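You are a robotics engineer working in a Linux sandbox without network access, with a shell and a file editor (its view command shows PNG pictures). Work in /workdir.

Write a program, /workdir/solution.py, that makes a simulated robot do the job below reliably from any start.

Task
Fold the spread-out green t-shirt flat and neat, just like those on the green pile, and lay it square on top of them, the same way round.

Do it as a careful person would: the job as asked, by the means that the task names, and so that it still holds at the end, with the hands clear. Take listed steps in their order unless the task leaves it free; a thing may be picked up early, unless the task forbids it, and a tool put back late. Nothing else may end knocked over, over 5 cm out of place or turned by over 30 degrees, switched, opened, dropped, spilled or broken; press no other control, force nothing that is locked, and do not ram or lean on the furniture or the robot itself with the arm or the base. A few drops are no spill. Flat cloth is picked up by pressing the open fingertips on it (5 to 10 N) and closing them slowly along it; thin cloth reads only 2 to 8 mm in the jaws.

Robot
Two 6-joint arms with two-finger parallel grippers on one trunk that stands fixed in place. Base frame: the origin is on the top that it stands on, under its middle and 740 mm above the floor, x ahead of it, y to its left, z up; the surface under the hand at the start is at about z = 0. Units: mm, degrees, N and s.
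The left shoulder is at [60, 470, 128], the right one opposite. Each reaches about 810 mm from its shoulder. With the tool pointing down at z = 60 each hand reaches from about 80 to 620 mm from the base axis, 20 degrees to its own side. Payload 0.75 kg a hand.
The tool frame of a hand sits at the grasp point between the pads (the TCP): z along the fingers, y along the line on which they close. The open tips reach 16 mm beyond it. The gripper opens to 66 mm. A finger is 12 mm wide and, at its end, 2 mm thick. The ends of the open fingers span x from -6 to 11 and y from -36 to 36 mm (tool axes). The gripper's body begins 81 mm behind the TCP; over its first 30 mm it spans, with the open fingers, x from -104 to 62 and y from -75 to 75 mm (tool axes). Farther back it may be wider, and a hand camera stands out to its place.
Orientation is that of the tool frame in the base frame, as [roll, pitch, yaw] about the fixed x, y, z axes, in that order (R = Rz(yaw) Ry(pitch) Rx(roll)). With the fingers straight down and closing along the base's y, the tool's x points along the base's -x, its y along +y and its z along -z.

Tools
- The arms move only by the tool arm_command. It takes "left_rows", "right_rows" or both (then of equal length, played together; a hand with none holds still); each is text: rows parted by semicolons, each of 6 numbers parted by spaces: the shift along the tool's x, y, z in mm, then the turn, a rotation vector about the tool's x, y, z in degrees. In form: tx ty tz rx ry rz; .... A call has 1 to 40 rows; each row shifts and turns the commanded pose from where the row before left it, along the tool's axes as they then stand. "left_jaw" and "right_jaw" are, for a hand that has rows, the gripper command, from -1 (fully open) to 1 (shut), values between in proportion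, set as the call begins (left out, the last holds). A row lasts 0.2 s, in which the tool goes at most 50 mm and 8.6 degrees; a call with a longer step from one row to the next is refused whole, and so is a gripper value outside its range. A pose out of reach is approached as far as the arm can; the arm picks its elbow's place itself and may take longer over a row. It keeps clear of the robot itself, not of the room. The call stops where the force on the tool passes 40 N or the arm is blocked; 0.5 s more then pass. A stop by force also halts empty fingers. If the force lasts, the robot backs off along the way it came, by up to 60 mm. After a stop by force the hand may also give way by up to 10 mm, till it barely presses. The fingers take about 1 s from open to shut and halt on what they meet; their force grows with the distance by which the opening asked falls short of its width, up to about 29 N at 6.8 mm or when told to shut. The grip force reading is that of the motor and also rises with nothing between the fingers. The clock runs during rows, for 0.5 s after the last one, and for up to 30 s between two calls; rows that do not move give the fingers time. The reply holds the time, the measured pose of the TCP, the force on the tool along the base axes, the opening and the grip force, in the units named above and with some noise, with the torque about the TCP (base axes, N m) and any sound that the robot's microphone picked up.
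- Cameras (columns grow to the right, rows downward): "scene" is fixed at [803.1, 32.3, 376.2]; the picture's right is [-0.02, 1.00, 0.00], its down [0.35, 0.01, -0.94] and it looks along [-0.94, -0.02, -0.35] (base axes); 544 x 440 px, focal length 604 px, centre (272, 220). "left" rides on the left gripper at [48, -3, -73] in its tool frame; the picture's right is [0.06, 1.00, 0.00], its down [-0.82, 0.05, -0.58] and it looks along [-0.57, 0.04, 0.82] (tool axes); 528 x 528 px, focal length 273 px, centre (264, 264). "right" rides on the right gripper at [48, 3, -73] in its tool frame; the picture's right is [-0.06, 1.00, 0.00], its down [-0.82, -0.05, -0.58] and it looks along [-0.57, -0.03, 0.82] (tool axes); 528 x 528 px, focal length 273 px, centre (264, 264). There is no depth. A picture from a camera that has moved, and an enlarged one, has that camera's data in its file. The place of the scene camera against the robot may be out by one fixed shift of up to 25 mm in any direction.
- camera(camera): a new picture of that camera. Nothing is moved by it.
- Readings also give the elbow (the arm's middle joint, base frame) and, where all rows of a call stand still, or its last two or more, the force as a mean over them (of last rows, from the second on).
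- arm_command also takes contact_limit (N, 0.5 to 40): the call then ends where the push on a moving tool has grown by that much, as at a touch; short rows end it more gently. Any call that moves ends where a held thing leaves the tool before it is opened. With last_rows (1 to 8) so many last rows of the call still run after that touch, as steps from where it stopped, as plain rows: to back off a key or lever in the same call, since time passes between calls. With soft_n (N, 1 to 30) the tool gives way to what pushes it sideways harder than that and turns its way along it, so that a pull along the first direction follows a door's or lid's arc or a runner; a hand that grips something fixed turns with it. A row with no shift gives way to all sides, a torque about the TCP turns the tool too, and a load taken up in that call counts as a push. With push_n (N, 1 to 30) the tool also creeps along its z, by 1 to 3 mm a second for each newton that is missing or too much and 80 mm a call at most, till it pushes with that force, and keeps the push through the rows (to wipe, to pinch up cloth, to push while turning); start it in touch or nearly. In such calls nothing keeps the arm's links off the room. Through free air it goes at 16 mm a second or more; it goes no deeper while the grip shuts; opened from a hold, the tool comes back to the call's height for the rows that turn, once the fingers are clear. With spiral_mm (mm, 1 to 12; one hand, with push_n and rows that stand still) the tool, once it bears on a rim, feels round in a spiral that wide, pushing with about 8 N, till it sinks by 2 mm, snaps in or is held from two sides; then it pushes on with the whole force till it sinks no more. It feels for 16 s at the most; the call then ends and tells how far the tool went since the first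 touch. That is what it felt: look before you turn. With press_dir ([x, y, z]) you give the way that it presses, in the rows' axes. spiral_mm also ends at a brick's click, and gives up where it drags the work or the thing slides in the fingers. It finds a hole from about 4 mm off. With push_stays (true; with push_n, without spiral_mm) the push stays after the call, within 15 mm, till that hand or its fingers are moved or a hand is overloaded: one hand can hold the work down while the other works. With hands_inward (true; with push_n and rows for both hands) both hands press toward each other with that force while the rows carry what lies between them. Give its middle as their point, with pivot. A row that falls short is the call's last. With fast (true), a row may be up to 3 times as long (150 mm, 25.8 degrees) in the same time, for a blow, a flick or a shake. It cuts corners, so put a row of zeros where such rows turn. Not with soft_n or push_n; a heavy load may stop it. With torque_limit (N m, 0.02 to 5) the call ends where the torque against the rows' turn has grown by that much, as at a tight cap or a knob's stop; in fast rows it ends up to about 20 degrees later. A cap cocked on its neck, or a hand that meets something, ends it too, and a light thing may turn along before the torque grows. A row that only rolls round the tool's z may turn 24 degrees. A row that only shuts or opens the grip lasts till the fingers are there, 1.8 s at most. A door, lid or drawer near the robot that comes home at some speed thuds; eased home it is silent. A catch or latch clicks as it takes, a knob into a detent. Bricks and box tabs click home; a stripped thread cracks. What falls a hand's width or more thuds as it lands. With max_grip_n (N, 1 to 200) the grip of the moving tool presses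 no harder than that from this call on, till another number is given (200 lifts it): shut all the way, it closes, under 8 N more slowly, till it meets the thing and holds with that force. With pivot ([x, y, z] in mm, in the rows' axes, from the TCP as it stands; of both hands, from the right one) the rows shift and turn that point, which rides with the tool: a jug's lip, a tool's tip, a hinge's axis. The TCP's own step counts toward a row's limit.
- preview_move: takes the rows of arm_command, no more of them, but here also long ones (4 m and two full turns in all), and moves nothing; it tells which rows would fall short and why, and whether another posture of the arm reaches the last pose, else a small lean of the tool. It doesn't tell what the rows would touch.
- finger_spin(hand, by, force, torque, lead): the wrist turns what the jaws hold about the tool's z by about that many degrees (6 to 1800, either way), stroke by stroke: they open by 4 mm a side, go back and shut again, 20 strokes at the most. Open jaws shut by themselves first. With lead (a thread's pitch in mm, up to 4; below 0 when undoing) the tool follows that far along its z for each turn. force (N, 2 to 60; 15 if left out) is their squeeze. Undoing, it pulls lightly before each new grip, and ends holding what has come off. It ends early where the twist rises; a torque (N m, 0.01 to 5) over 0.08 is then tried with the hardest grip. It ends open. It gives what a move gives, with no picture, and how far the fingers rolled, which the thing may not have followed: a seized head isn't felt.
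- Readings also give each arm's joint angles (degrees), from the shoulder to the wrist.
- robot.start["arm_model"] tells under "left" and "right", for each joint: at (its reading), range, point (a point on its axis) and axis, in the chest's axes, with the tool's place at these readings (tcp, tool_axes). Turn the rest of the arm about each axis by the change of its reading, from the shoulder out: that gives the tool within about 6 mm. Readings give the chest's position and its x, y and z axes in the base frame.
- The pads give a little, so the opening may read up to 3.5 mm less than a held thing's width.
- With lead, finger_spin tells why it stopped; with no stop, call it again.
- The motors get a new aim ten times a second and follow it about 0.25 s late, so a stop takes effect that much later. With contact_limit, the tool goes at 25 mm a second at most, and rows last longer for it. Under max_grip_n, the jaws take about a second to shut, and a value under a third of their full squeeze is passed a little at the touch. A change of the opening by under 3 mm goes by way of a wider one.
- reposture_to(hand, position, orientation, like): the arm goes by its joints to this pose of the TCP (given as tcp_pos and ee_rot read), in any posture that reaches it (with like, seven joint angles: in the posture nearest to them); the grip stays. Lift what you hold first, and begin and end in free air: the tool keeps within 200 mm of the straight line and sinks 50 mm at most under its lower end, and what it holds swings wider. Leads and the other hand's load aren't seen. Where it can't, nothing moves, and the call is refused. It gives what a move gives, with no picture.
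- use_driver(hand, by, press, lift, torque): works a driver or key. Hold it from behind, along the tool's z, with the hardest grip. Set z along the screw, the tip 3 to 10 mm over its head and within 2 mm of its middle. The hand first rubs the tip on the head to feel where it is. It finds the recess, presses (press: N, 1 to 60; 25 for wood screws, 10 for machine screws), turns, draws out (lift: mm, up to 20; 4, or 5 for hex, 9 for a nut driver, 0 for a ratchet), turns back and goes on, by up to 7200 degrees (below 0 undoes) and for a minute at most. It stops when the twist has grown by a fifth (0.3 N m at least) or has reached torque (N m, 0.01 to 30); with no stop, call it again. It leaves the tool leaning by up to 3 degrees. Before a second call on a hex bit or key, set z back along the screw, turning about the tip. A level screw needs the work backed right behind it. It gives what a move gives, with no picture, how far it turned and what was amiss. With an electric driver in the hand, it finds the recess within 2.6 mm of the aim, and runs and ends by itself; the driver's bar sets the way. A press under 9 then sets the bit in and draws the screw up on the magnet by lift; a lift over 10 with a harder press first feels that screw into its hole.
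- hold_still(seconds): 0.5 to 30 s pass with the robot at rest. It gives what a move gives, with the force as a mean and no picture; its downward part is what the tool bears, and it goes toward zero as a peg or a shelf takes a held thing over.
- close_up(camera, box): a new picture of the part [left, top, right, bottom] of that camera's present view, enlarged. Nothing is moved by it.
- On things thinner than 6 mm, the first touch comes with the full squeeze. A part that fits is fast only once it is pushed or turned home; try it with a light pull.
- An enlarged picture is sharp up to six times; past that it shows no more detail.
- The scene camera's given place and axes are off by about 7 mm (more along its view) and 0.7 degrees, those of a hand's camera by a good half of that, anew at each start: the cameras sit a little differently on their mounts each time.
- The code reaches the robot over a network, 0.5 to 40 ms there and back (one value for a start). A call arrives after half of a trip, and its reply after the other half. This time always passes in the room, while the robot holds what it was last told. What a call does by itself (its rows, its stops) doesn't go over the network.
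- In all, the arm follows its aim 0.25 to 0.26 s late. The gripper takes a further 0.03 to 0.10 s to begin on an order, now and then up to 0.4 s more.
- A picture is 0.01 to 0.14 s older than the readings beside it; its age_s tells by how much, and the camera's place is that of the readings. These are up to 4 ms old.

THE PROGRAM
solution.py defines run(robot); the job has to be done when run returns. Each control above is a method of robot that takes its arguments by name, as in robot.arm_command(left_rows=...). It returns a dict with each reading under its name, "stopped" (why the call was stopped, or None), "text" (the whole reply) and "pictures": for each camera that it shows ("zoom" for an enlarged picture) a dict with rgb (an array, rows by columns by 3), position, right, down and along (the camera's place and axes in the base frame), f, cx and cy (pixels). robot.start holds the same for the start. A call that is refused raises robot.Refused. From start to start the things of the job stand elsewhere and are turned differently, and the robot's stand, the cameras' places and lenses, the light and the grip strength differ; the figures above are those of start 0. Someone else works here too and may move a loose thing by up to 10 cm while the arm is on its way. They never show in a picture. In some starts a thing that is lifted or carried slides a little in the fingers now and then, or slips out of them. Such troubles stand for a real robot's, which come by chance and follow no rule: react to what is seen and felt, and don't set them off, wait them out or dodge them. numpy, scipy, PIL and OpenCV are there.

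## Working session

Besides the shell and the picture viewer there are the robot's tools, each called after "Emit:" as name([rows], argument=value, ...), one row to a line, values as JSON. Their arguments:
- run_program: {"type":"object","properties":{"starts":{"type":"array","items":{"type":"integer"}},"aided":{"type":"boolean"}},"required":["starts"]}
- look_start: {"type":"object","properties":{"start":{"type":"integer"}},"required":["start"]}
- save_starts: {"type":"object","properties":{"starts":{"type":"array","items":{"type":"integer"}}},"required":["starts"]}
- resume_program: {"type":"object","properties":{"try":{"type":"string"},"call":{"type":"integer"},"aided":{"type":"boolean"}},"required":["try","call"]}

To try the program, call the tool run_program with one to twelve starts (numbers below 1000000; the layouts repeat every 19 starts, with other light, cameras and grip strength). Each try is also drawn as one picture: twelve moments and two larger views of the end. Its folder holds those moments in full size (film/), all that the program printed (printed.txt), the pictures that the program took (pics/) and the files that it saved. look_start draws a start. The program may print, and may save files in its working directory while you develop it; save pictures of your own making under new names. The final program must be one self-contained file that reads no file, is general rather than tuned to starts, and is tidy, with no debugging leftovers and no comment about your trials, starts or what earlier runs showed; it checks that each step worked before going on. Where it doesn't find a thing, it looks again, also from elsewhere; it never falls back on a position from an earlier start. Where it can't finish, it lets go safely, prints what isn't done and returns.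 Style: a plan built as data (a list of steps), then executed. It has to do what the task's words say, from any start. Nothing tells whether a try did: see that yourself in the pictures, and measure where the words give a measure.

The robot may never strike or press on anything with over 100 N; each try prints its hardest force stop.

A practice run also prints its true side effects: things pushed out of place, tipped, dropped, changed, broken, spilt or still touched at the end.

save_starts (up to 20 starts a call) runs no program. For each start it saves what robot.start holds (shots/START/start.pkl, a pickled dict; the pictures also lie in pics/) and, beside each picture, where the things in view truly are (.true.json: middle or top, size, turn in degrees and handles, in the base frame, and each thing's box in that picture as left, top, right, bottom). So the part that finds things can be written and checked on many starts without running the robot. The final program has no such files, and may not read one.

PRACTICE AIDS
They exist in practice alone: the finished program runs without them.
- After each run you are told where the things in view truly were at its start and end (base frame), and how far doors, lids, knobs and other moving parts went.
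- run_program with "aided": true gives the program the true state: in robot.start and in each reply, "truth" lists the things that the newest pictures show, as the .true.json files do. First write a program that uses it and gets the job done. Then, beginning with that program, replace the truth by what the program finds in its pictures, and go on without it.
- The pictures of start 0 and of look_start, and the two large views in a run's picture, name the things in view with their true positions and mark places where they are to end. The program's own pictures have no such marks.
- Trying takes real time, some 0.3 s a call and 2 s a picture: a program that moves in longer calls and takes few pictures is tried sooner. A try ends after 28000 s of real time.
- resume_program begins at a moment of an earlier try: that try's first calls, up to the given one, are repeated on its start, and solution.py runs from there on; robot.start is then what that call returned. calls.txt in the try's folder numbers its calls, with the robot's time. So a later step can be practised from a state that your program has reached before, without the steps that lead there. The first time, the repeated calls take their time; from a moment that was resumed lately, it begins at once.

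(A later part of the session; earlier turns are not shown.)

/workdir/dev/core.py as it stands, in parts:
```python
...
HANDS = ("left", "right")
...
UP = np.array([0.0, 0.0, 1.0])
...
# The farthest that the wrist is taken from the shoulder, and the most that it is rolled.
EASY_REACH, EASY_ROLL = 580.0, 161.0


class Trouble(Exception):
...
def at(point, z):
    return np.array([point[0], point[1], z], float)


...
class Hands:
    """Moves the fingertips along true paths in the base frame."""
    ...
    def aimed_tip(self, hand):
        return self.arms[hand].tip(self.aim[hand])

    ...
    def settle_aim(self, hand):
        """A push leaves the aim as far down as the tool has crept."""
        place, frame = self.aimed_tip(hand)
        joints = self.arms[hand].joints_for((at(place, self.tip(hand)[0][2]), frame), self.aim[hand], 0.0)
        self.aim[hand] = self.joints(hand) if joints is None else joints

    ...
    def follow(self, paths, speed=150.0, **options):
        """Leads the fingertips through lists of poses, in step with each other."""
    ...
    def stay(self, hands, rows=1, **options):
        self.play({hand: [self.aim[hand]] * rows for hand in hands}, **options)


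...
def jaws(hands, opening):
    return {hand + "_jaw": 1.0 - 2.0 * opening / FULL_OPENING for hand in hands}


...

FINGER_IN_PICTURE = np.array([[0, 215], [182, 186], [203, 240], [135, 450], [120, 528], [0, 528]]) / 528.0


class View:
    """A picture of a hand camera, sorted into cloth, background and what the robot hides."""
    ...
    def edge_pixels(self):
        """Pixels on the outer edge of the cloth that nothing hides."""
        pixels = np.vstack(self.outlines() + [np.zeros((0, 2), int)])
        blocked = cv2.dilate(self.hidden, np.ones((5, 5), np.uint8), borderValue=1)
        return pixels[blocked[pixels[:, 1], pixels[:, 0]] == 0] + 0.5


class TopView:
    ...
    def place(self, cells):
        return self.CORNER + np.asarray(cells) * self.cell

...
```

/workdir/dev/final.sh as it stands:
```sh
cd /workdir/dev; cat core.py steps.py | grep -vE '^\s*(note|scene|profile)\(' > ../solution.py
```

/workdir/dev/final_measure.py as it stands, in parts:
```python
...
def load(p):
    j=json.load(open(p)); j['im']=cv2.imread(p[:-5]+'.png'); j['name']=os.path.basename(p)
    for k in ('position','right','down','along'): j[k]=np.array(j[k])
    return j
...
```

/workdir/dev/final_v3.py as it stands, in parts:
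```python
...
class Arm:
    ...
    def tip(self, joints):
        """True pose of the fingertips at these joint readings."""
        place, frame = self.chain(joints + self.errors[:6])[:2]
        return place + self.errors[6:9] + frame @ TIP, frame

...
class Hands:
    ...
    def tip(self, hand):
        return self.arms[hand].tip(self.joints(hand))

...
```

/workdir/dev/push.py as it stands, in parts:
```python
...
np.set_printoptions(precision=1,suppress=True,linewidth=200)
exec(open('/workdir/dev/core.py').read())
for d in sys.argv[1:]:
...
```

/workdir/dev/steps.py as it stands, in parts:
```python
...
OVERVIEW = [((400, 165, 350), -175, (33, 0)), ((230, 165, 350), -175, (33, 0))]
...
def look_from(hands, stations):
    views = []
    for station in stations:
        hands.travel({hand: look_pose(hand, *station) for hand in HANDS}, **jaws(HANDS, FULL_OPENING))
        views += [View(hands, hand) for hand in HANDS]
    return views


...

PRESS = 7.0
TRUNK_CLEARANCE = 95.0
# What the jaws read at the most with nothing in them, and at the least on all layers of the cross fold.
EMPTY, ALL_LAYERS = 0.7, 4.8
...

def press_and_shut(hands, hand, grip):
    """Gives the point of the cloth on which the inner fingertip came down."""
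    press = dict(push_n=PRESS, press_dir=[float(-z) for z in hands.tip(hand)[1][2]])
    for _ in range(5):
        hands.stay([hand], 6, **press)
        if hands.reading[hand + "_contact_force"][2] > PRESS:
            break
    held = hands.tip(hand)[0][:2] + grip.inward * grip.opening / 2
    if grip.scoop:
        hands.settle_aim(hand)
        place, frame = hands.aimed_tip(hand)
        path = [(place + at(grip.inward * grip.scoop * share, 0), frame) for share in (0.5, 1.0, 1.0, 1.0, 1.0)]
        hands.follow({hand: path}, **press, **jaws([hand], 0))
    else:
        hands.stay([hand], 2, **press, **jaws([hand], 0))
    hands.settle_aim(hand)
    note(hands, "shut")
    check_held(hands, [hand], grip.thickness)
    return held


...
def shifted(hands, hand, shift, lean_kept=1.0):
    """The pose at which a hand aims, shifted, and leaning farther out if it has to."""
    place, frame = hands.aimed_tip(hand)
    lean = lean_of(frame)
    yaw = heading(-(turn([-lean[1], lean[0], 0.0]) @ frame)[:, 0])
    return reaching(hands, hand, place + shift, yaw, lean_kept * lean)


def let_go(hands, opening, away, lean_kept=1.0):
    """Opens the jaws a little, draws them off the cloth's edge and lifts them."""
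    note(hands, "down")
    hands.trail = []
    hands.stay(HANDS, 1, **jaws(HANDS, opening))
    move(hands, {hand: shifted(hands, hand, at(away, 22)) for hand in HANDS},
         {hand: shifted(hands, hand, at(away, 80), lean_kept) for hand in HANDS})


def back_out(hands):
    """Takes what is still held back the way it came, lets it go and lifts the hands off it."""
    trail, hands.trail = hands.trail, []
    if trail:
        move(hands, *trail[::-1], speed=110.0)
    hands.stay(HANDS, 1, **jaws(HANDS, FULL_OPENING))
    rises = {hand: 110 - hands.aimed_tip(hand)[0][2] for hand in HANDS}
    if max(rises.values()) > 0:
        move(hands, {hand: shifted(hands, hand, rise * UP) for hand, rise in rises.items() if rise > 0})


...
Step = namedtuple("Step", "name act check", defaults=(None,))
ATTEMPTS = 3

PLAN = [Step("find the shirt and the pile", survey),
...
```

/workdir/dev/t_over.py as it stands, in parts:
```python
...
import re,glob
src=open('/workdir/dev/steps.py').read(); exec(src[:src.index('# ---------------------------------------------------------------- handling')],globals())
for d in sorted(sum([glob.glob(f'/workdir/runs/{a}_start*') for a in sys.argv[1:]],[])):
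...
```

View /workdir/pics/t2.png

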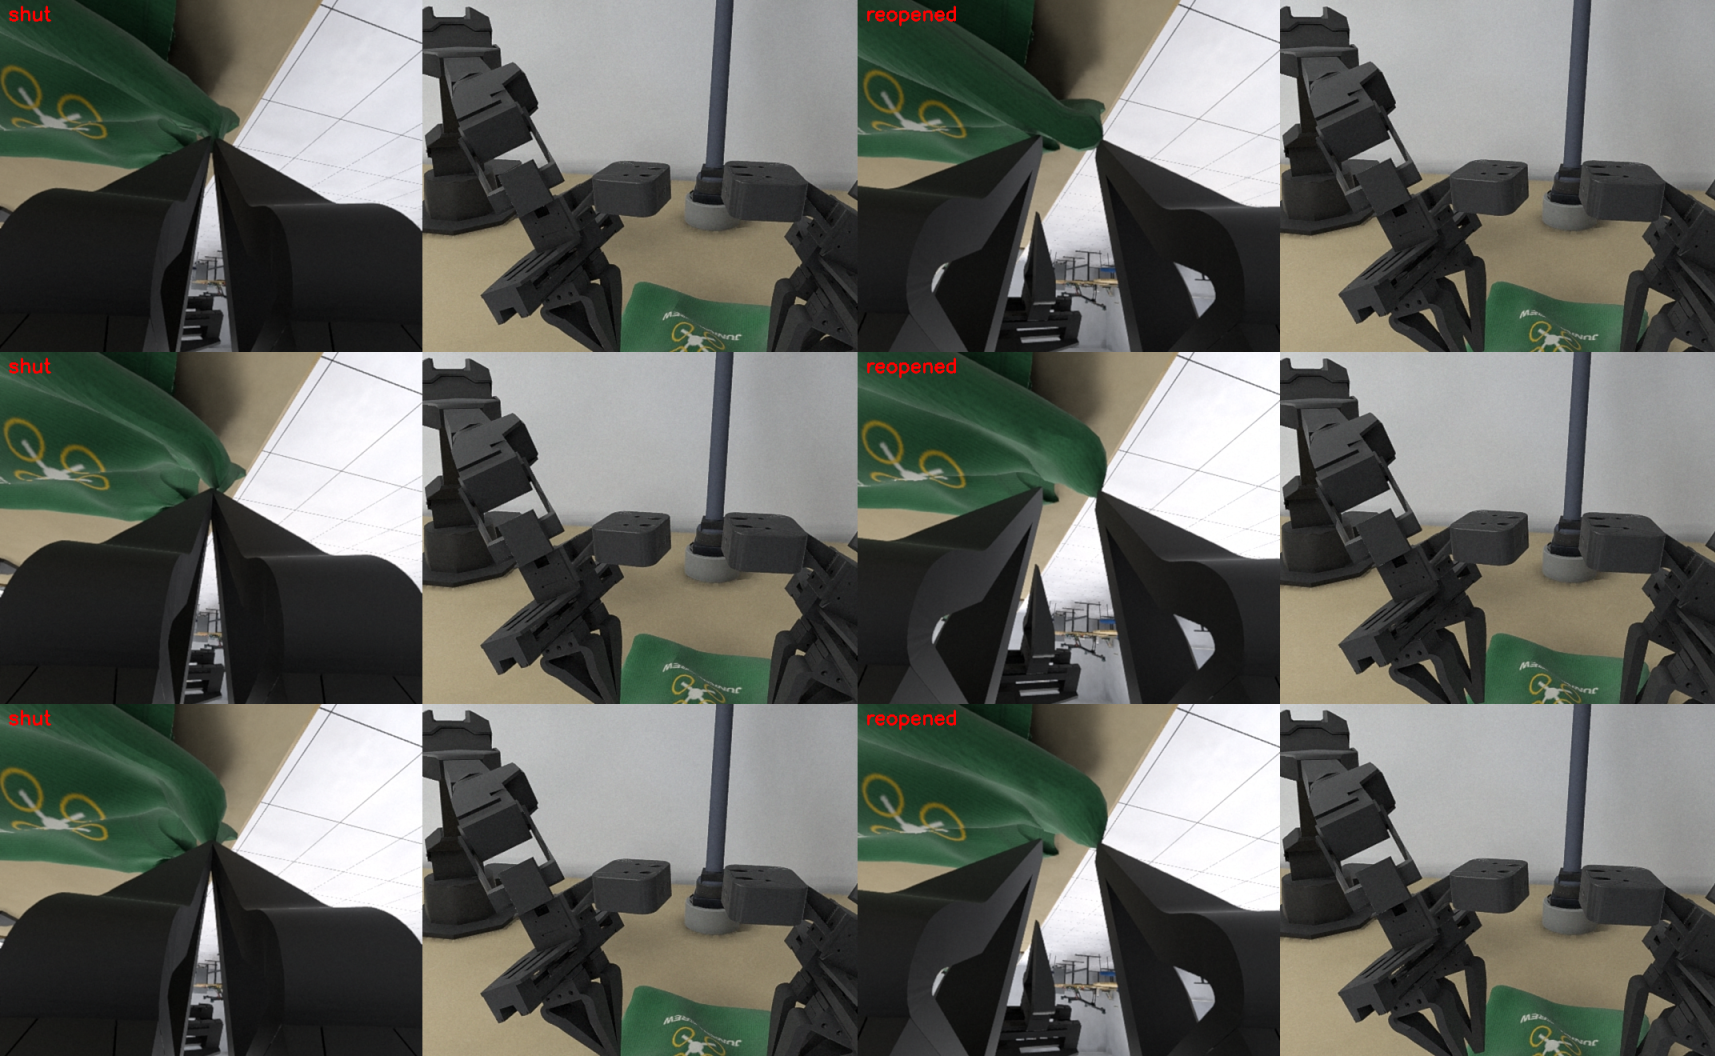

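```bash
cd /workdir && cat > dev/cling_test.py <<'E'
import cv2,numpy as np,glob
def stirred(a,b):
    def shade(rgb):
        g=np.log(cv2.GaussianBlur(np.float32(rgb[:176,:,:2]),(0,0),2.0)+8); return g-np.median(g,axis=(0,1))
    a,b=shade(a),shade(b); k=np.ones((11,11),np.uint8)
    d=np.maximum(np.maximum(a-cv2.dilate(b,k),cv2.erode(b,k)-a),np.maximum(b-cv2.dilate(a,k),cv2.erode(a,k)-b)).max(-1)
    return d
def stirred2(a,b):
    a,b=[np.log(cv2.GaussianBlur(np.float32(v[:176,:,:2]),(0,0),2.0)+8) for v in (a,b)]
    b=b-np.median(b-a,axis=(0,1)); k=np.ones((11,11),np.uint8)
    return np.maximum(np.maximum(a-cv2.dilate(b,k),cv2.erode(b,k)-a),np.maximum(b-cv2.dilate(a,k),cv2.erode(a,k)-b)).max(-1)
rd=lambda p: cv2.imread(p)[...,::-1]
if __name__=='__main__':
  P=[]
  for k in range(3):
    for h in ('left','right'): P.append((f'051 {k} {h} '+('CLING' if h=='right' else 'free'),f'runs/051_start227/p_a{k}_{h}_0.png',f'runs/051_start227/p_a{k}_{h}_1.png'))
  for r,h,lab in (('053_start264733','left',['CLING']*3),('054_start227','right',['falls','free','free'])):
    ps=sorted(glob.glob(f'runs/{r}/pics/*_{h}.png')); ps=[p for p in ps if '/000_' not in p]
    for k in range(3): P.append((f'{r[:3]} {k} {lab[k]}',ps[2*k],ps[2*k+1]))
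  ps=[p for p in sorted(glob.glob('runs/050_start264733/pics/*_left.png')) if '/000_' not in p]; P.append(('050 free',ps[2],ps[3]))
  T=[]
  for n,a,b in P:
    d=stirred2(rd(a),rd(b)); w=d[90:176,180:350]
    print('%-22s'%n,[round(float((w>t).mean()),3) for t in (0.04,0.06,0.1,0.15)])
    T.append(np.hstack([rd(a)[:220,:,::-1],rd(b)[:220,:,::-1],np.pad(np.uint8(np.clip(d*1200,0,255))[...,None].repeat(3,2),((0,44),(0,0),(0,0)))]))
  cv2.imwrite('pics/t.png',cv2.resize(np.vstack(T),None,fx=0.6,fy=0.6))
E
python3 dev/cling_test.py
```

```text
051 0 left free        [0.16, 0.127, 0.069, 0.027]
051 0 right CLING      [0.836, 0.794, 0.714, 0.569]
051 1 left free        [0.162, 0.125, 0.067, 0.019]
051 1 right CLING      [0.821, 0.776, 0.692, 0.566]
051 2 left free        [0.14, 0.11, 0.065, 0.016]
051 2 right CLING      [0.849, 0.808, 0.727, 0.584]
053 0 CLING            [0.382, 0.322, 0.215, 0.121]
053 1 CLING            [0.347, 0.321, 0.283, 0.238]
053 2 CLING            [0.491, 0.434, 0.356, 0.272]
054 0 falls            [0.741, 0.655, 0.546, 0.403]
054 1 free             [0.006, 0.002, 0.0, 0.0]
054 2 free             [0.009, 0.002, 0.001, 0.0]
050 free               [0.0, 0.0, 0.0, 0.0]
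```

View /workdir/pics/t.png

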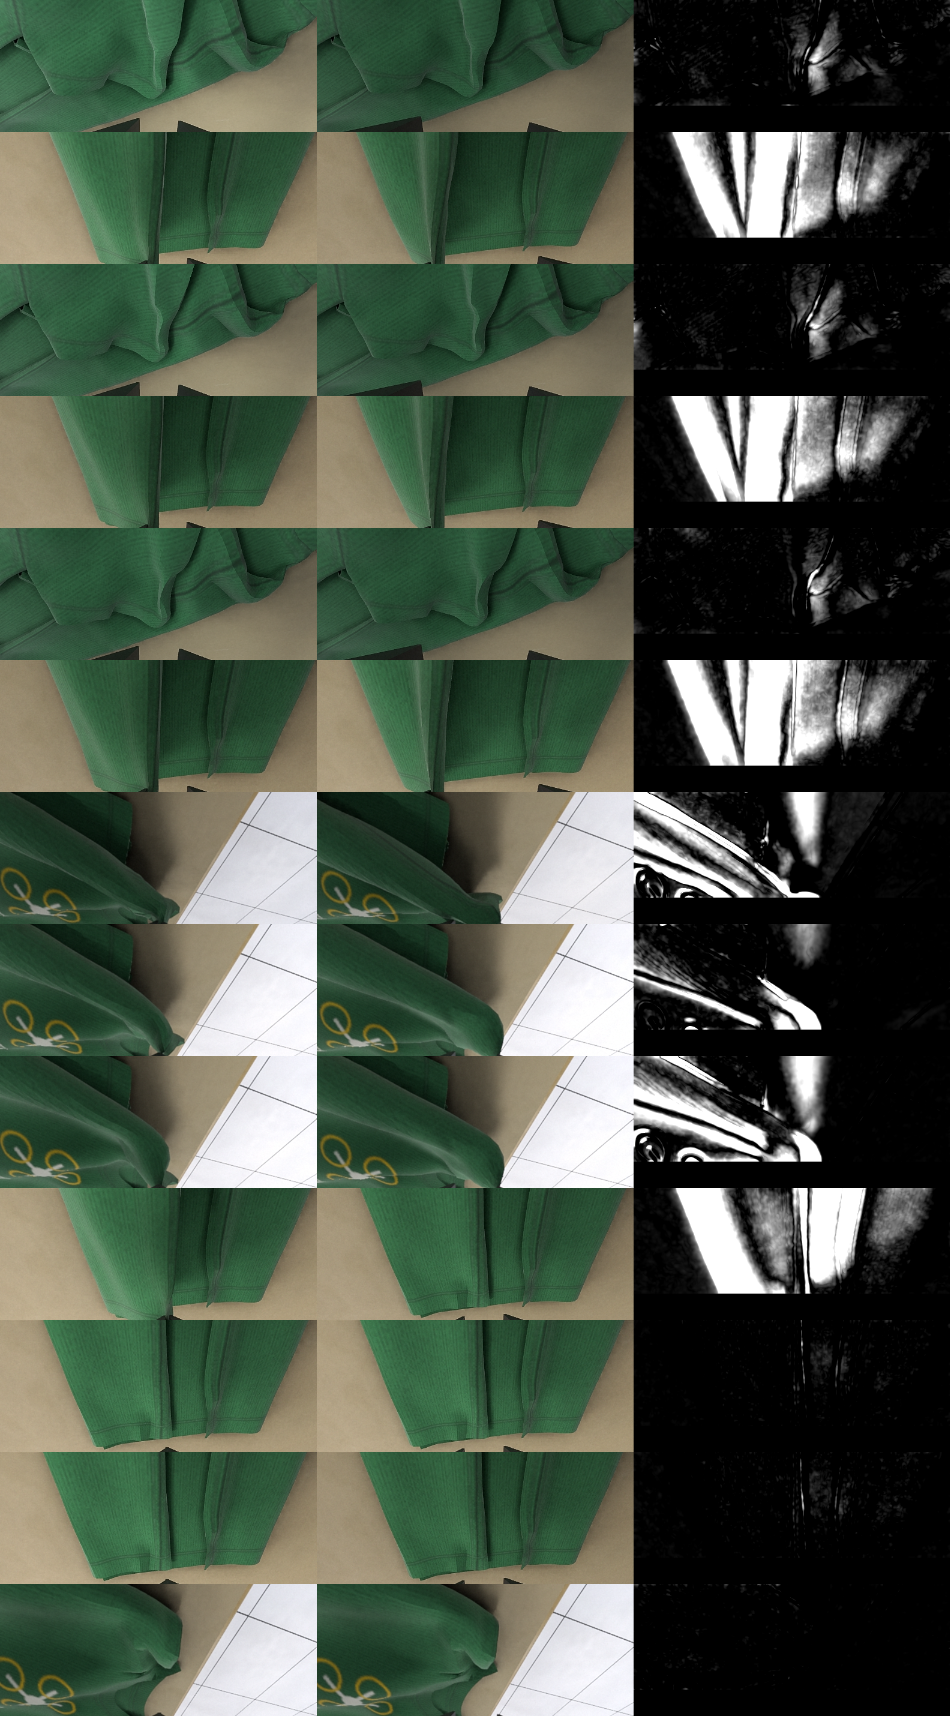

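```bash
cd /workdir && cp dev/steps.py dev/steps_v15_final3.py && python3 - <<'E'
p='dev/steps.py'; s=open(p).read()
old=s[s.index('def let_go('):s.index('def back_out(')]
print(old)
new='''def clinging(hands, opening):
    """Shuts and opens the lifted jaws; gives the hands whose fingers feel cloth or stir it."""
    hands.stay(HANDS, 1, **jaws(HANDS, 0))
    felt = {hand: hands.reading[hand + "_width"] > EMPTY for hand in HANDS}
    shut = {hand: View(hands, hand) for hand in HANDS}
    hands.stay(HANDS, 1, **jaws(HANDS, opening))
    return [hand for hand in HANDS if felt[hand] or View(hands, hand).change_at_tips(shut[hand]) > 0.07]


def shed(hands, opening):
    """Cloth that has come up with a finger is lowered again, so that it goes slack and drops off."""
    for _ in range(ATTEMPTS):
        caught = clinging(hands, opening)
        if not caught:
            return
        print("Cloth clings to the " + " and the ".join(caught) + " hand; lowering it again.")
        hands.follow({hand: [shifted(hands, hand, -LIFT_OFF * UP), hands.aimed_tip(hand)] for hand in caught},
                     speed=110.0)


'''+old.replace('at(away, 80)','at(away, LIFT_OFF)').rstrip()+'\n    shed(hands, opening)\n\n\n'
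s=s.replace(old,new)
s=s.replace('PRESS = 7.0\nTRUNK_CLEARANCE = 95.0\n','PRESS, LIFT_OFF = 7.0, 80.0\nTRUNK_CLEARANCE = 95.0\n')
s=s.replace('ATTEMPTS = 3\n','')
open(p,'w').write(s)
p='dev/core.py'; s=open(p).read()
s=s.replace('EASY_REACH, EASY_ROLL = 580.0, 161.0\n','EASY_REACH, EASY_ROLL = 580.0, 161.0\nATTEMPTS = 3\n')
s=s.replace('''[0, 528]]) / 528.0
''','''[0, 528]]) / 528.0
''')
old='''        return pixels[blocked[pixels[:, 1], pixels[:, 0]] == 0] + 0.5
'''
assert old in s
s=s.replace(old,old+'''
    def change_at_tips(self, before):
        """What share of the patch just beyond the fingertips differs from an earlier view from the same place."""
        height, width = self.cloth.shape
        old, new = (np.log(cv2.GaussianBlur(np.float32(view.rgb[:height // 3, :, :2]), (0, 0), 2.0) + 8)
                    for view in (before, self))
        new -= np.median(new - old, axis=(0, 1))
        play = np.ones((11, 11), np.uint8)
        gaps = [np.maximum(a - cv2.dilate(b, play), cv2.erode(b, play) - a) for a, b in ((old, new), (new, old))]
        return np.mean(np.max(gaps, axis=(0, 3))[height // 6:, width // 3:-width // 3] > 0.15)
''')
open(p,'w').write(s)
E
sh dev/final.sh; diff dev/final_v3.py solution.py; cp solution.py dev/final_v4.py
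cat >> solution.py <<'E'


import pickle, os
_change = View.change_at_tips
def _spy(self, before):
    c = _change(self, before); print(self.arm.hand, round(float(c), 3)); return c
View.change_at_tips = _spy
def run(robot):
    start = robot.start; n = os.getcwd().split('start')[-1]
    robot.start = {**pickle.load(open(f'/workdir/shots/{n}/start.pkl', 'rb')), **start}
    hands = Hands(robot)
    shed(hands, 24)
    look_from(hands, OVERVIEW[:1])
E
```

```text
def let_go(hands, opening, away, lean_kept=1.0):
    """Opens the jaws a little, draws them off the cloth's edge and lifts them."""
    note(hands, "down")
    hands.trail = []
    hands.stay(HANDS, 1, **jaws(HANDS, opening))
    move(hands, {hand: shifted(hands, hand, at(away, 22)) for hand in HANDS},
         {hand: shifted(hands, hand, at(away, 80), lean_kept) for hand in HANDS})



27a28
> ATTEMPTS = 3
362a364,373
>     def change_at_tips(self, before):
>         """What share of the patch just beyond the fingertips differs from an earlier view from the same place."""
>         height, width = self.cloth.shape
>         old, new = (np.log(cv2.GaussianBlur(np.float32(view.rgb[:height // 3, :, :2]), (0, 0), 2.0) + 8)
>                     for view in (before, self))
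>         new -= np.median(new - old, axis=(0, 1))
>         play = np.ones((11, 11), np.uint8)
>         gaps = [np.maximum(a - cv2.dilate(b, play), cv2.erode(b, play) - a) for a, b in ((old, new), (new, old))]
>         return np.mean(np.max(gaps, axis=(0, 3))[height // 6:, width // 3:-width // 3] > 0.15)
> 
611c622
< PRESS = 7.0
---
> PRESS, LIFT_OFF = 7.0, 80.0
742a754,773
> def clinging(hands, opening):
>     """Shuts and opens the lifted jaws; gives the hands whose fingers feel cloth or stir it."""
>     hands.stay(HANDS, 1, **jaws(HANDS, 0))
>     felt = {hand: hands.reading[hand + "_width"] > EMPTY for hand in HANDS}
>     shut = {hand: View(hands, hand) for hand in HANDS}
>     hands.stay(HANDS, 1, **jaws(HANDS, opening))
>     return [hand for hand in HANDS if felt[hand] or View(hands, hand).change_at_tips(shut[hand]) > 0.07]
> 
> 
> def shed(hands, opening):
>     """Cloth that has come up with a finger is lowered again, so that it goes slack and drops off."""
>     for _ in range(ATTEMPTS):
>         caught = clinging(hands, opening)
>         if not caught:
>             return
>         print("Cloth clings to the " + " and the ".join(caught) + " hand; lowering it again.")
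>         hands.follow({hand: [shifted(hands, hand, -LIFT_OFF * UP), hands.aimed_tip(hand)] for hand in caught},
>                      speed=110.0)
> 
> 
748c779,780
<          {hand: shifted(hands, hand, at(away, 80), lean_kept) for hand in HANDS})
---
>          {hand: shifted(hands, hand, at(away, LIFT_OFF), lean_kept) for hand in HANDS})
>     shed(hands, opening)
1135d1166
< ATTEMPTS = 3
```

Emit:
save_starts(starts=[264733,227])

```text
shots/264733: start.pkl, pics/000_scene.true.json, pics/000_right.true.json, pics/000_left.true.json
shots/227: start.pkl, pics/000_scene.true.json, pics/000_right.true.json, pics/000_left.true.json
```

Emit:
resume_program(try="048_start264733", call=103, aided=false)

```text
start 264733: the program ran to its end; ended at 195 s after 22 calls; force stops 0; side effects: ct tee is still touched; picture: runs/056_start264733/film.png
truly, at the start (base frame, mm): green t-shirt middle [320.0, -40.0, 2.0], its own corners (two of the hem, then the upper outer ends) [[80.0, 114.0, 2.0], [98.0, -219.0, 2.0], [449.0, -285.0, 3.0], [421.0, 219.0, 3.0]], the middle of its top edge [523.0, -28.0, 2.0], 100% lying open; folded green t-shirt middle [374.0, 359.0, 52.0], turned 90.0 degrees; folded green t-shirt middle [368.0, 365.0, 31.0], turned 91.0 degrees; folded green t-shirt middle [365.0, 361.0, 10.0], turned 89.0 degrees
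truly, at the end (base frame, mm): green t-shirt middle [417.0, 133.0, 135.0], its own corners (two of the hem, then the upper outer ends) [[523.0, 177.0, 12.0], [432.0, 99.0, 13.0], [470.0, 148.0, 24.0], [401.0, 195.0, 239.0]], the middle of its top edge [446.0, 133.0, 284.0], 15% lying open; folded green t-shirt middle [374.0, 359.0, 52.0], turned 90.0 degrees; folded green t-shirt middle [368.0, 365.0, 31.0], turned 91.0 degrees; folded green t-shirt middle [365.0, 361.0, 10.0], turned 89.0 degrees
right 0.003
Cloth clings to the left hand; lowering it again.
right 0.0
Cloth clings to the left hand; lowering it again.
right 0.0
Cloth clings to the left hand; lowering it again.
```

Emit:
resume_program(try="038_start227", call=81, aided=false)

```text
start 227: the program ran to its end; ended at 145 s after 16 calls; force stops 0; side effects: none; picture: runs/057_start227/film.png
truly, at the start (base frame, mm): green t-shirt middle [278.0, 35.0, 2.0], its own corners (two of the hem, then the upper outer ends) [[48.0, 203.0, 2.0], [45.0, -130.0, 2.0], [391.0, -218.0, 3.0], [395.0, 286.0, 3.0]], the middle of its top edge [481.0, 33.0, 2.0], 100% lying open; folded green t-shirt middle [374.0, 459.0, 52.0], turned 90.0 degrees; folded green t-shirt middle [368.0, 465.0, 31.0], turned 91.0 degrees; folded green t-shirt middle [365.0, 461.0, 10.0], turned 89.0 degrees
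truly, at the end (base frame, mm): green t-shirt middle [262.0, -1.0, 8.0], its own corners (two of the hem, then the upper outer ends) [[483.0, 27.0, 19.0], [485.0, -22.0, 15.0], [168.0, 65.0, 18.0], [161.0, -64.0, 10.0]], the middle of its top edge [68.0, -4.0, 2.0], 50% lying open; folded green t-shirt middle [374.0, 459.0, 52.0], turned 90.0 degrees; folded green t-shirt middle [368.0, 465.0, 31.0], turned 91.0 degrees
left 0.0
Cloth clings to the right hand; lowering it again.
left 0.0
right 0.0
```

```bash
cd /workdir && cat > dev/cling_h.py <<'E'


import pickle, os
_change = View.change_at_tips
def _spy(self, before):
    c = _change(self, before)
    if c > 0.01: print('   ', self.arm.hand, round(float(c), 3))
    return c
View.change_at_tips = _spy
def rows(hands, h, steps, **kw):
    hands.reading = hands.robot.arm_command(**{h + '_rows': ';'.join(' '.join(str(v) for v in (list(s) + [0] * 6)[:6]) for s in steps)}, **kw)
    if hands.reading['stopped']: print('STOP', hands.reading['stopped'])
Z = (0, 0, 0)
def flick_z(hands, h, away): rows(hands, h, [(0, 0, 30), Z, (0, 0, -75), Z, (0, 0, 45), Z], fast=True)
def flick_x(hands, h, away): rows(hands, h, [(25, 0, 0), (-50, 0, 0), (50, 0, 0), (-50, 0, 0), (25, 0, 0), Z], fast=True)
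def flick_y(hands, h, away): rows(hands, h, [(0, 25, 0), (0, -50, 0), (0, 50, 0), (0, -50, 0), (0, 25, 0), Z], fast=True)
def twist(hands, h, away): rows(hands, h, [(0, 0, 0, 0, 0, a) for a in (22, 22, -22, -22, -22, -22, 22, 22)] + [Z])
def back(hands, h, away):
    hands.follow({h: [shifted(hands, h, -58 * UP), shifted(hands, h, -at(away, 80))]}); up = shifted(hands, h, at(away, 80))
    hands.follow({h: [shifted(hands, h, at(away, 22)), up]})
def wide(hands, h, away):
    up = hands.aimed_tip(h); hands.follow({h: [shifted(hands, h, -58 * UP), shifted(hands, h, -at(away, 80))]})
    hands.stay([h], 1, **jaws([h], 66)); hands.follow({h: [up]})
def run(robot):
    start = robot.start; n = os.getcwd().split('start')[-1]
    robot.start = {**pickle.load(open(f'/workdir/shots/{n}/start.pkl', 'rb')), **start}
    hands = Hands(robot); away = np.array([20.0, 0]) if n == '264733' else np.array([0, 8.0])
    for remedy in ORDER:
        caught = clinging(hands, 24); print('caught', caught)
        if not caught: break
        print(remedy.__name__); remedy(hands, caught[0], away)
    else: print('caught', clinging(hands, 24))
E
cat dev/final_v4.py dev/cling_h.py > solution.py; echo "ORDER = [flick_z, flick_x, flick_y, twist, back, wide]" >> solution.py
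```

```text
(no output)
```

Emit:
resume_program(try="048_start264733", call=103, aided=false)

```text
start 264733: the program ran to its end; ended at 209 s after 45 calls; force stops 0; side effects: ct tee is still touched; picture: runs/058_start264733/film.png
truly, at the start (base frame, mm): green t-shirt middle [320.0, -40.0, 2.0], its own corners (two of the hem, then the upper outer ends) [[80.0, 114.0, 2.0], [98.0, -219.0, 2.0], [449.0, -285.0, 3.0], [421.0, 219.0, 3.0]], the middle of its top edge [523.0, -28.0, 2.0], 100% lying open; folded green t-shirt middle [374.0, 359.0, 52.0], turned 90.0 degrees; folded green t-shirt middle [368.0, 365.0, 31.0], turned 91.0 degrees; folded green t-shirt middle [365.0, 361.0, 10.0], turned 89.0 degrees
truly, at the end (base frame, mm): green t-shirt middle [423.0, 16.0, 17.0], its own corners (two of the hem, then the upper outer ends) [[480.0, 33.0, 12.0], [480.0, -20.0, 10.0], [396.0, 16.0, 19.0], [517.0, 12.0, 2.0]], the middle of its top edge [542.0, 10.0, 2.0], 29% lying open
caught ['left']
flick_z
caught ['left']
flick_x
    left 0.569
caught ['left']
flick_y
caught ['left']
twist
caught ['left']
back
caught ['left']
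wide
caught ['left']
```

```bash
cd /workdir && python3 - <<'E'
import cv2,glob,numpy as np
ps=[p for p in sorted(glob.glob('runs/058_start264733/pics/*_left.png')) if '/000_' not in p]
ims=[]
for p in ps:
    i=cv2.imread(p)[40:300,130:400].copy(); cv2.putText(i,p.split('/')[-1][:3],(10,25),0,0.8,(0,0,255),2); ims.append(cv2.resize(i,None,fx=1.5,fy=1.5))
while len(ims)%4: ims.append(ims[0]*0)
cv2.imwrite('pics/t.png',np.vstack([np.hstack(ims[i:i+4]) for i in range(0,len(ims),4)]))
E
```

```text
(no output)
```

View /workdir/pics/t.png

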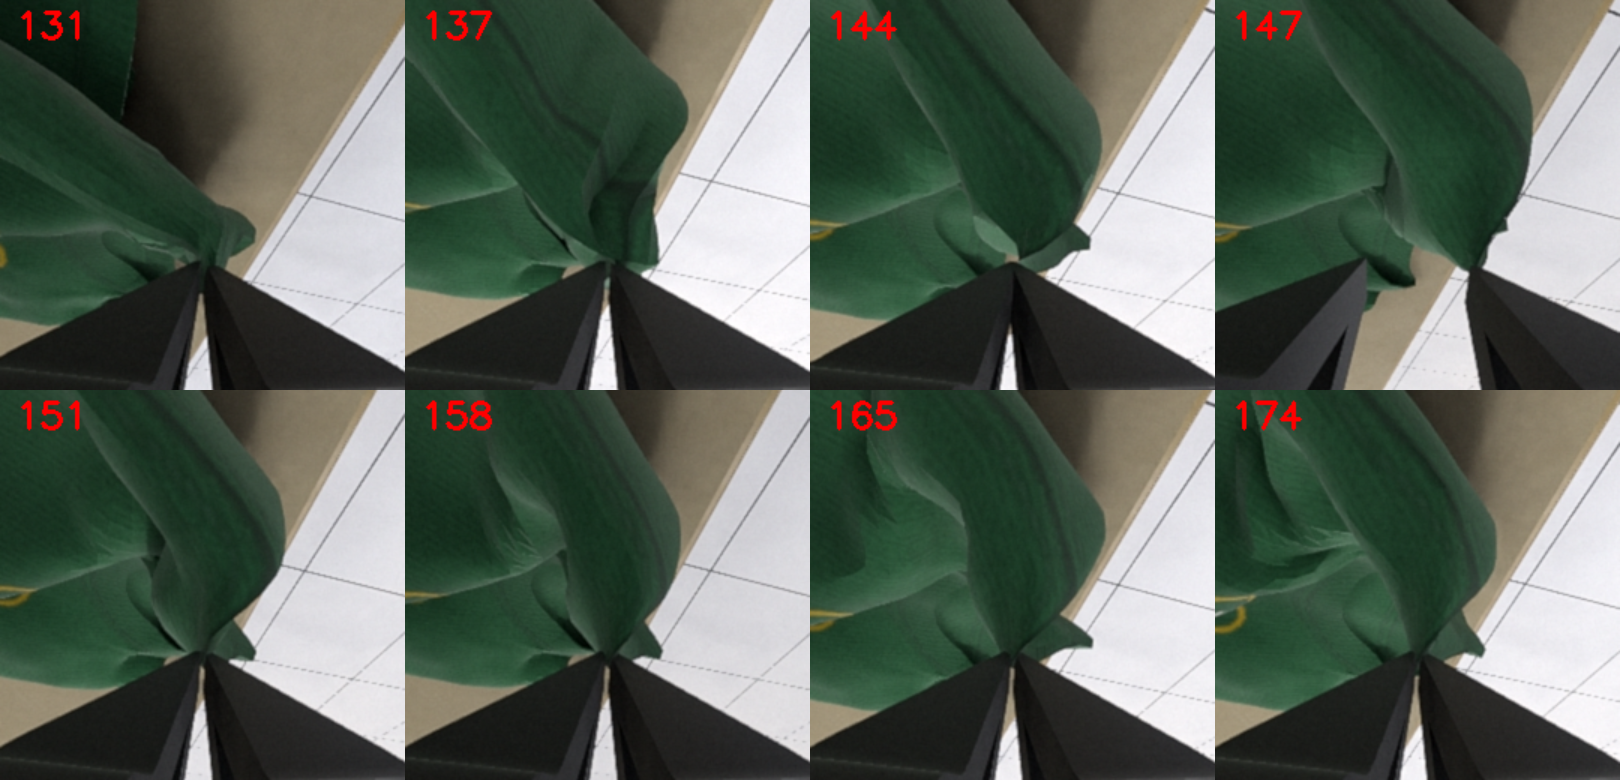

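```bash
cd /workdir && cat >> dev/cling_h.py <<'E'
def wipe(hands, h, away, start=8, end=44):
    up = hands.aimed_tip(h)
    hands.follow({h: [shifted(hands, h, -58 * UP), shifted(hands, h, -at(0.5 * away, 80))]}, **jaws([h], start))
    press = dict(push_n=PRESS, press_dir=[float(-z) for z in hands.tip(h)[1][2]])
    hands.stay([h], 8, **press); print('   pressed', hands.tip(h)[0].round(), hands.reading[h + '_contact_force'])
    hands.stay([h], 6, **press, **jaws([h], end)); print('   spread', hands.tip(h)[0].round(), hands.reading[h + '_contact_force'])
    hands.settle_aim(h); hands.follow({h: [up]})
E
cat dev/final_v4.py dev/cling_h.py > solution.py; echo "ORDER = [wipe, wipe]" >> solution.py
```

```text
(no output)
```

Emit:
resume_program(try="048_start264733", call=103, aided=false)

```text
start 264733: the program ran to its end; ended at 187 s after 15 calls; force stops 0; side effects: none; picture: runs/059_start264733/film.png
truly, at the start (base frame, mm): green t-shirt middle [320.0, -40.0, 2.0], its own corners (two of the hem, then the upper outer ends) [[80.0, 114.0, 2.0], [98.0, -219.0, 2.0], [449.0, -285.0, 3.0], [421.0, 219.0, 3.0]], the middle of its top edge [523.0, -28.0, 2.0], 100% lying open; folded green t-shirt middle [374.0, 359.0, 52.0], turned 90.0 degrees; folded green t-shirt middle [368.0, 365.0, 31.0], turned 91.0 degrees; folded green t-shirt middle [365.0, 361.0, 10.0], turned 89.0 degrees
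truly, at the end (base frame, mm): green t-shirt middle [413.0, 12.0, 14.0], its own corners (two of the hem, then the upper outer ends) [[486.0, 37.0, 12.0], [481.0, -21.0, 10.0], [397.0, 16.0, 18.0], [462.0, -14.0, 15.0]], the middle of its top edge [527.0, 3.0, 2.0], 29% lying open
caught ['left']
wipe
   pressed [520.  69.   4.] [2.3, -1.4, 8.2]
   spread [524.  71.   4.] [0.7, 1.7, 9.6]
caught []
```

```bash
cd /workdir && python3 - <<'E'
import cv2,glob,numpy as np
ps=[p for p in sorted(glob.glob('runs/059_start264733/pics/*.png')) if '/000_' not in p]
ims=[]
for p in ps:
    i=cv2.imread(p)[:400].copy(); cv2.putText(i,p.split('/')[-1][:-4],(10,25),0,0.8,(0,0,255),2); ims.append(i)
while len(ims)%4: ims.append(ims[0]*0)
cv2.imwrite('pics/t.png',cv2.resize(np.vstack([np.hstack(ims[i:i+4]) for i in range(0,len(ims),4)]),None,fx=0.8,fy=0.8))
E
```

```text
(no output)
```

View /workdir/pics/t.png

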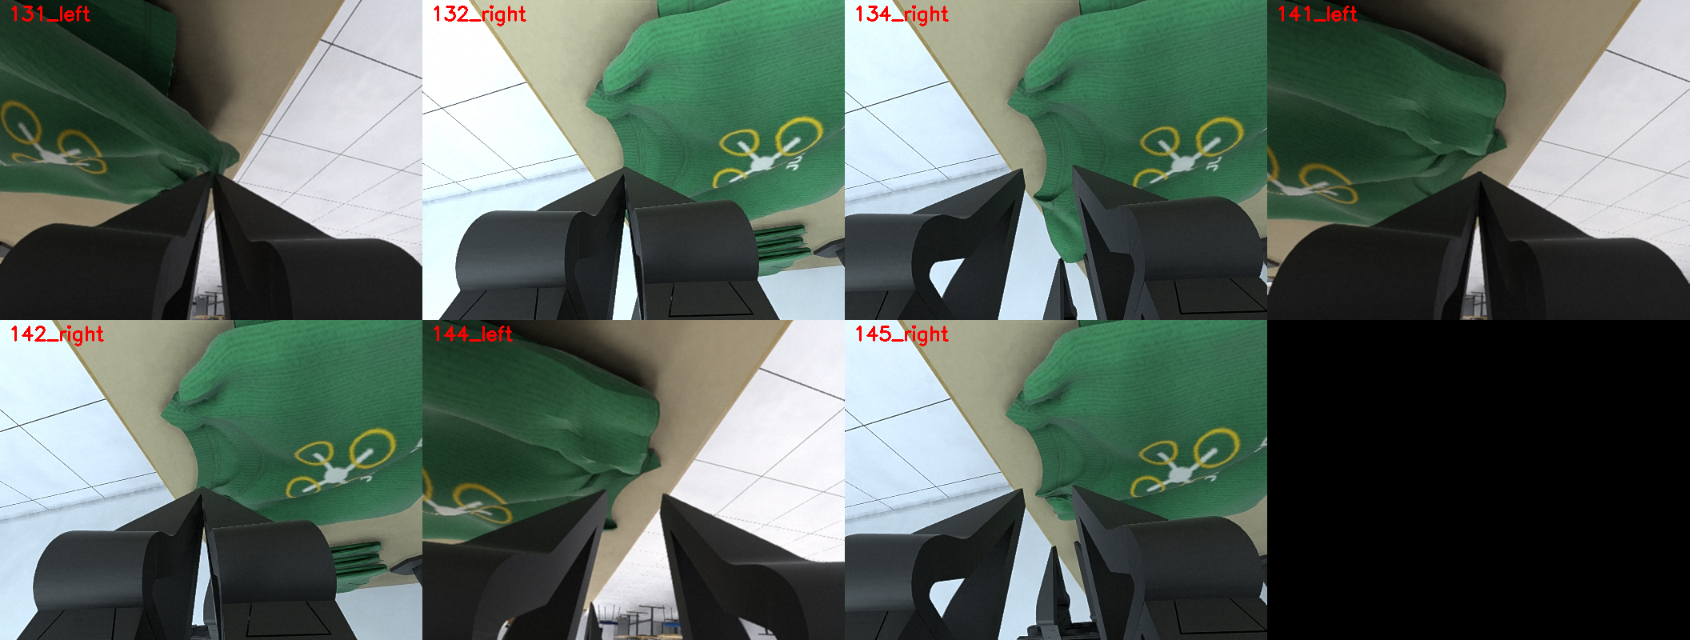

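```bash
cd /workdir && python3 - <<'E'
p='dev/steps.py'; s=open(p).read()
old=s[s.index('def shed('):s.index('def let_go(')]
new='''def wipe_off(hands, hand, away):
    """Presses the fingertips down where they let go and spreads them, which strips the cloth off them."""
    above = hands.aimed_tip(hand)
    down = [shifted(hands, hand, (22 - LIFT_OFF) * UP), shifted(hands, hand, at(-0.5 * np.array(away), -LIFT_OFF))]
    hands.follow({hand: down}, **jaws([hand], 8))
    hands.stay([hand], 6, **press_down(hands, hand), **jaws([hand], 44))
    hands.settle_aim(hand)
    hands.follow({hand: [above]})


def shed(hands, opening, away):
    """Cloth that has come up with a finger is wiped off, unless working the jaws has already freed it."""
    for attempt in range(ATTEMPTS + 1):
        caught = clinging(hands, opening)
        if not caught:
            return
        for hand in caught:
            print(f"Cloth clings to the {hand} hand.")
            if attempt:
                wipe_off(hands, hand, away)


'''
s=s.replace(old,new).replace('    shed(hands, opening)\n','    shed(hands, opening, away)\n')
old='''def press_and_shut(hands, hand, grip):
    """Gives the point of the cloth on which the inner fingertip came down."""
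    press = dict(push_n=PRESS, press_dir=[float(-z) for z in hands.tip(hand)[1][2]])
    for _ in range(5):
        hands.stay([hand], 6, **press)
        if hands.reading[hand + "_contact_force"][2] > PRESS:
            break
'''
assert old in s
s=s.replace(old,'''def press_down(hands, hand):
    """Lets the fingertips sink till they bear on what lies beneath; gives the options that keep up the push."""
    press = dict(push_n=PRESS, press_dir=[float(-z) for z in hands.tip(hand)[1][2]])
    for _ in range(5):
        hands.stay([hand], 6, **press)
        if hands.reading[hand + "_contact_force"][2] > PRESS:
            break
    return press


def press_and_shut(hands, hand, grip):
    """Gives the point of the cloth on which the inner fingertip came down."""
    press = press_down(hands, hand)
''')
open(p,'w').write(s)
E
sh dev/final.sh; diff dev/final_v3.py solution.py; cp solution.py dev/final_v4.py; awk 'length>120' solution.py; python3 -m pyflakes solution.py 2>&1 | head
cat >> solution.py <<'E'


import pickle, os
def run(robot):
    start = robot.start; n = os.getcwd().split('start')[-1]
    robot.start = {**pickle.load(open(f'/workdir/shots/{n}/start.pkl', 'rb')), **start}
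    hands = Hands(robot); away = np.array([20.0, 0]) if n == '264733' else np.array([0, 8.0])
    shed(hands, 24, away)
    if n == '227': wipe_off(hands, 'right', away); wipe_off(hands, 'left', away)
    look_from(hands, OVERVIEW[:1])
E
```

```text
27a28
> ATTEMPTS = 3
362a364,373
>     def change_at_tips(self, before):
>         """What share of the patch just beyond the fingertips differs from an earlier view from the same place."""
>         height, width = self.cloth.shape
>         old, new = (np.log(cv2.GaussianBlur(np.float32(view.rgb[:height // 3, :, :2]), (0, 0), 2.0) + 8)
>                     for view in (before, self))
>         new -= np.median(new - old, axis=(0, 1))
>         play = np.ones((11, 11), np.uint8)
>         gaps = [np.maximum(a - cv2.dilate(b, play), cv2.erode(b, play) - a) for a, b in ((old, new), (new, old))]
>         return np.mean(np.max(gaps, axis=(0, 3))[height // 6:, width // 3:-width // 3] > 0.15)
> 
611c622
< PRESS = 7.0
---
> PRESS, LIFT_OFF = 7.0, 80.0
680,681c691,692
< def press_and_shut(hands, hand, grip):
<     """Gives the point of the cloth on which the inner fingertip came down."""
---
> def press_down(hands, hand):
>     """Lets the fingertips sink till they bear on what lies beneath; gives the options that keep up the push."""
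686a698,703
>     return press
> 
> 
> def press_and_shut(hands, hand, grip):
>     """Gives the point of the cloth on which the inner fingertip came down."""
>     press = press_down(hands, hand)
742a760,790
> def clinging(hands, opening):
>     """Shuts and opens the lifted jaws; gives the hands whose fingers feel cloth or stir it."""
>     hands.stay(HANDS, 1, **jaws(HANDS, 0))
>     felt = {hand: hands.reading[hand + "_width"] > EMPTY for hand in HANDS}
>     shut = {hand: View(hands, hand) for hand in HANDS}
>     hands.stay(HANDS, 1, **jaws(HANDS, opening))
>     return [hand for hand in HANDS if felt[hand] or View(hands, hand).change_at_tips(shut[hand]) > 0.07]
> 
> 
> def wipe_off(hands, hand, away):
>     """Presses the fingertips down where they let go and spreads them, which strips the cloth off them."""
>     above = hands.aimed_tip(hand)
>     down = [shifted(hands, hand, (22 - LIFT_OFF) * UP), shifted(hands, hand, at(-0.5 * np.array(away), -LIFT_OFF))]
>     hands.follow({hand: down}, **jaws([hand], 8))
>     hands.stay([hand], 6, **press_down(hands, hand), **jaws([hand], 44))
>     hands.settle_aim(hand)
>     hands.follow({hand: [above]})
> 
> 
> def shed(hands, opening, away):
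>     """Cloth that has come up with a finger is wiped off, unless working the jaws has already freed it."""
>     for attempt in range(ATTEMPTS + 1):
>         caught = clinging(hands, opening)
>         if not caught:
>             return
>         for hand in caught:
>             print(f"Cloth clings to the {hand} hand.")
>             if attempt:
>                 wipe_off(hands, hand, away)
> 
> 
748c796,797
<          {hand: shifted(hands, hand, at(away, 80), lean_kept) for hand in HANDS})
---
>          {hand: shifted(hands, hand, at(away, LIFT_OFF), lean_kept) for hand in HANDS})
>     shed(hands, opening, away)
1135d1183
< ATTEMPTS = 3
python3.13: No module named pyflakes
```

Emit:
resume_program(try="048_start264733", call=103, aided=false)

```text
start 264733: the program ran to its end; ended at 219 s after 36 calls; force stops 0; side effects: ct tee is still touched; picture: runs/060_start264733/film.png
truly, at the start (base frame, mm): green t-shirt middle [320.0, -40.0, 2.0], its own corners (two of the hem, then the upper outer ends) [[80.0, 114.0, 2.0], [98.0, -219.0, 2.0], [449.0, -285.0, 3.0], [421.0, 219.0, 3.0]], the middle of its top edge [523.0, -28.0, 2.0], 100% lying open; folded green t-shirt middle [374.0, 359.0, 52.0], turned 90.0 degrees; folded green t-shirt middle [368.0, 365.0, 31.0], turned 91.0 degrees; folded green t-shirt middle [365.0, 361.0, 10.0], turned 89.0 degrees
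truly, at the end (base frame, mm): green t-shirt middle [415.0, 130.0, 111.0], its own corners (two of the hem, then the upper outer ends) [[500.0, 217.0, 2.0], [430.0, 71.0, 13.0], [459.0, 133.0, 13.0], [419.0, 195.0, 213.0]], the middle of its top edge [386.0, 95.0, 229.0], 16% lying open; folded green t-shirt middle [374.0, 359.0, 52.0], turned 90.0 degrees; folded green t-shirt middle [368.0, 365.0, 31.0], turned 91.0 degrees; folded green t-shirt middle [365.0, 361.0, 10.0], turned 89.0 degrees
Cloth clings to the left hand.
Cloth clings to the left hand.
Cloth clings to the left hand.
Cloth clings to the left hand.
```

Emit:
resume_program(try="038_start227", call=81, aided=false)

```text
start 227: the program ran to its end; ended at 155 s after 23 calls; force stops 0; side effects: none; picture: runs/061_start227/film.png
truly, at the start (base frame, mm): green t-shirt middle [278.0, 35.0, 2.0], its own corners (two of the hem, then the upper outer ends) [[48.0, 203.0, 2.0], [45.0, -130.0, 2.0], [391.0, -218.0, 3.0], [395.0, 286.0, 3.0]], the middle of its top edge [481.0, 33.0, 2.0], 100% lying open; folded green t-shirt middle [374.0, 459.0, 52.0], turned 90.0 degrees; folded green t-shirt middle [368.0, 465.0, 31.0], turned 91.0 degrees; folded green t-shirt middle [365.0, 461.0, 10.0], turned 89.0 degrees
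truly, at the end (base frame, mm): green t-shirt middle [262.0, -4.0, 8.0], its own corners (two of the hem, then the upper outer ends) [[482.0, 14.0, 19.0], [482.0, -33.0, 12.0], [169.0, 62.0, 18.0], [160.0, -64.0, 10.0]], the middle of its top edge [68.0, -2.0, 2.0], 50% lying open; folded green t-shirt middle [374.0, 459.0, 52.0], turned 90.0 degrees; folded green t-shirt middle [368.0, 465.0, 31.0], turned 91.0 degrees; folded green t-shirt middle [365.0, 461.0, 10.0], turned 89.0 degrees
Cloth clings to the right hand.
```

```bash
cd /workdir && python3 - <<'E'
import cv2,glob,numpy as np
ps=[p for p in sorted(glob.glob('runs/060_start264733/pics/*.png')) if '/000_' not in p]
ims=[]
for p in ps:
    if 'right' in p: continue
    i=cv2.imread(p)[:400].copy(); cv2.putText(i,p.split('/')[-1][:-4],(10,25),0,0.8,(0,0,255),2); ims.append(i)
while len(ims)%4: ims.append(ims[0]*0)
cv2.imwrite('pics/t.png',cv2.resize(np.vstack([np.hstack(ims[i:i+4]) for i in range(0,len(ims),4)]),None,fx=0.85,fy=0.85))
E
cat runs/060_start264733/calls.txt | tail -38 | tr '\n' ';'
```

```text
102 172.5 s arm_command;103 173.6 s arm_command;104 174.9 s arm_command;105 175.0 s camera;106 175.0 s camera;107 176.6 s arm_command;108 176.6 s camera;109 177.8 s arm_command;110 177.8 s camera;111 177.9 s camera;112 179.4 s arm_command;113 179.5 s camera;114 180.6 s arm_command;115 182.4 s arm_command;116 184.5 s arm_command;117 185.6 s arm_command;118 187.0 s arm_command;119 187.0 s camera;120 187.1 s camera;121 188.6 s arm_command;122 188.6 s camera;123 190.0 s arm_command;124 191.8 s arm_command;125 198.3 s arm_command;126 199.5 s arm_command;127 200.8 s arm_command;128 200.9 s camera;129 200.9 s camera;130 202.1 s arm_command;131 202.1 s camera;132 203.8 s arm_command;133 205.6 s arm_command;134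 212.1 s arm_command;135 213.2 s arm_command;136 216.0 s arm_command;137 219.1 s arm_command;138 219.2 s camera;139 219.2 s camera;
```

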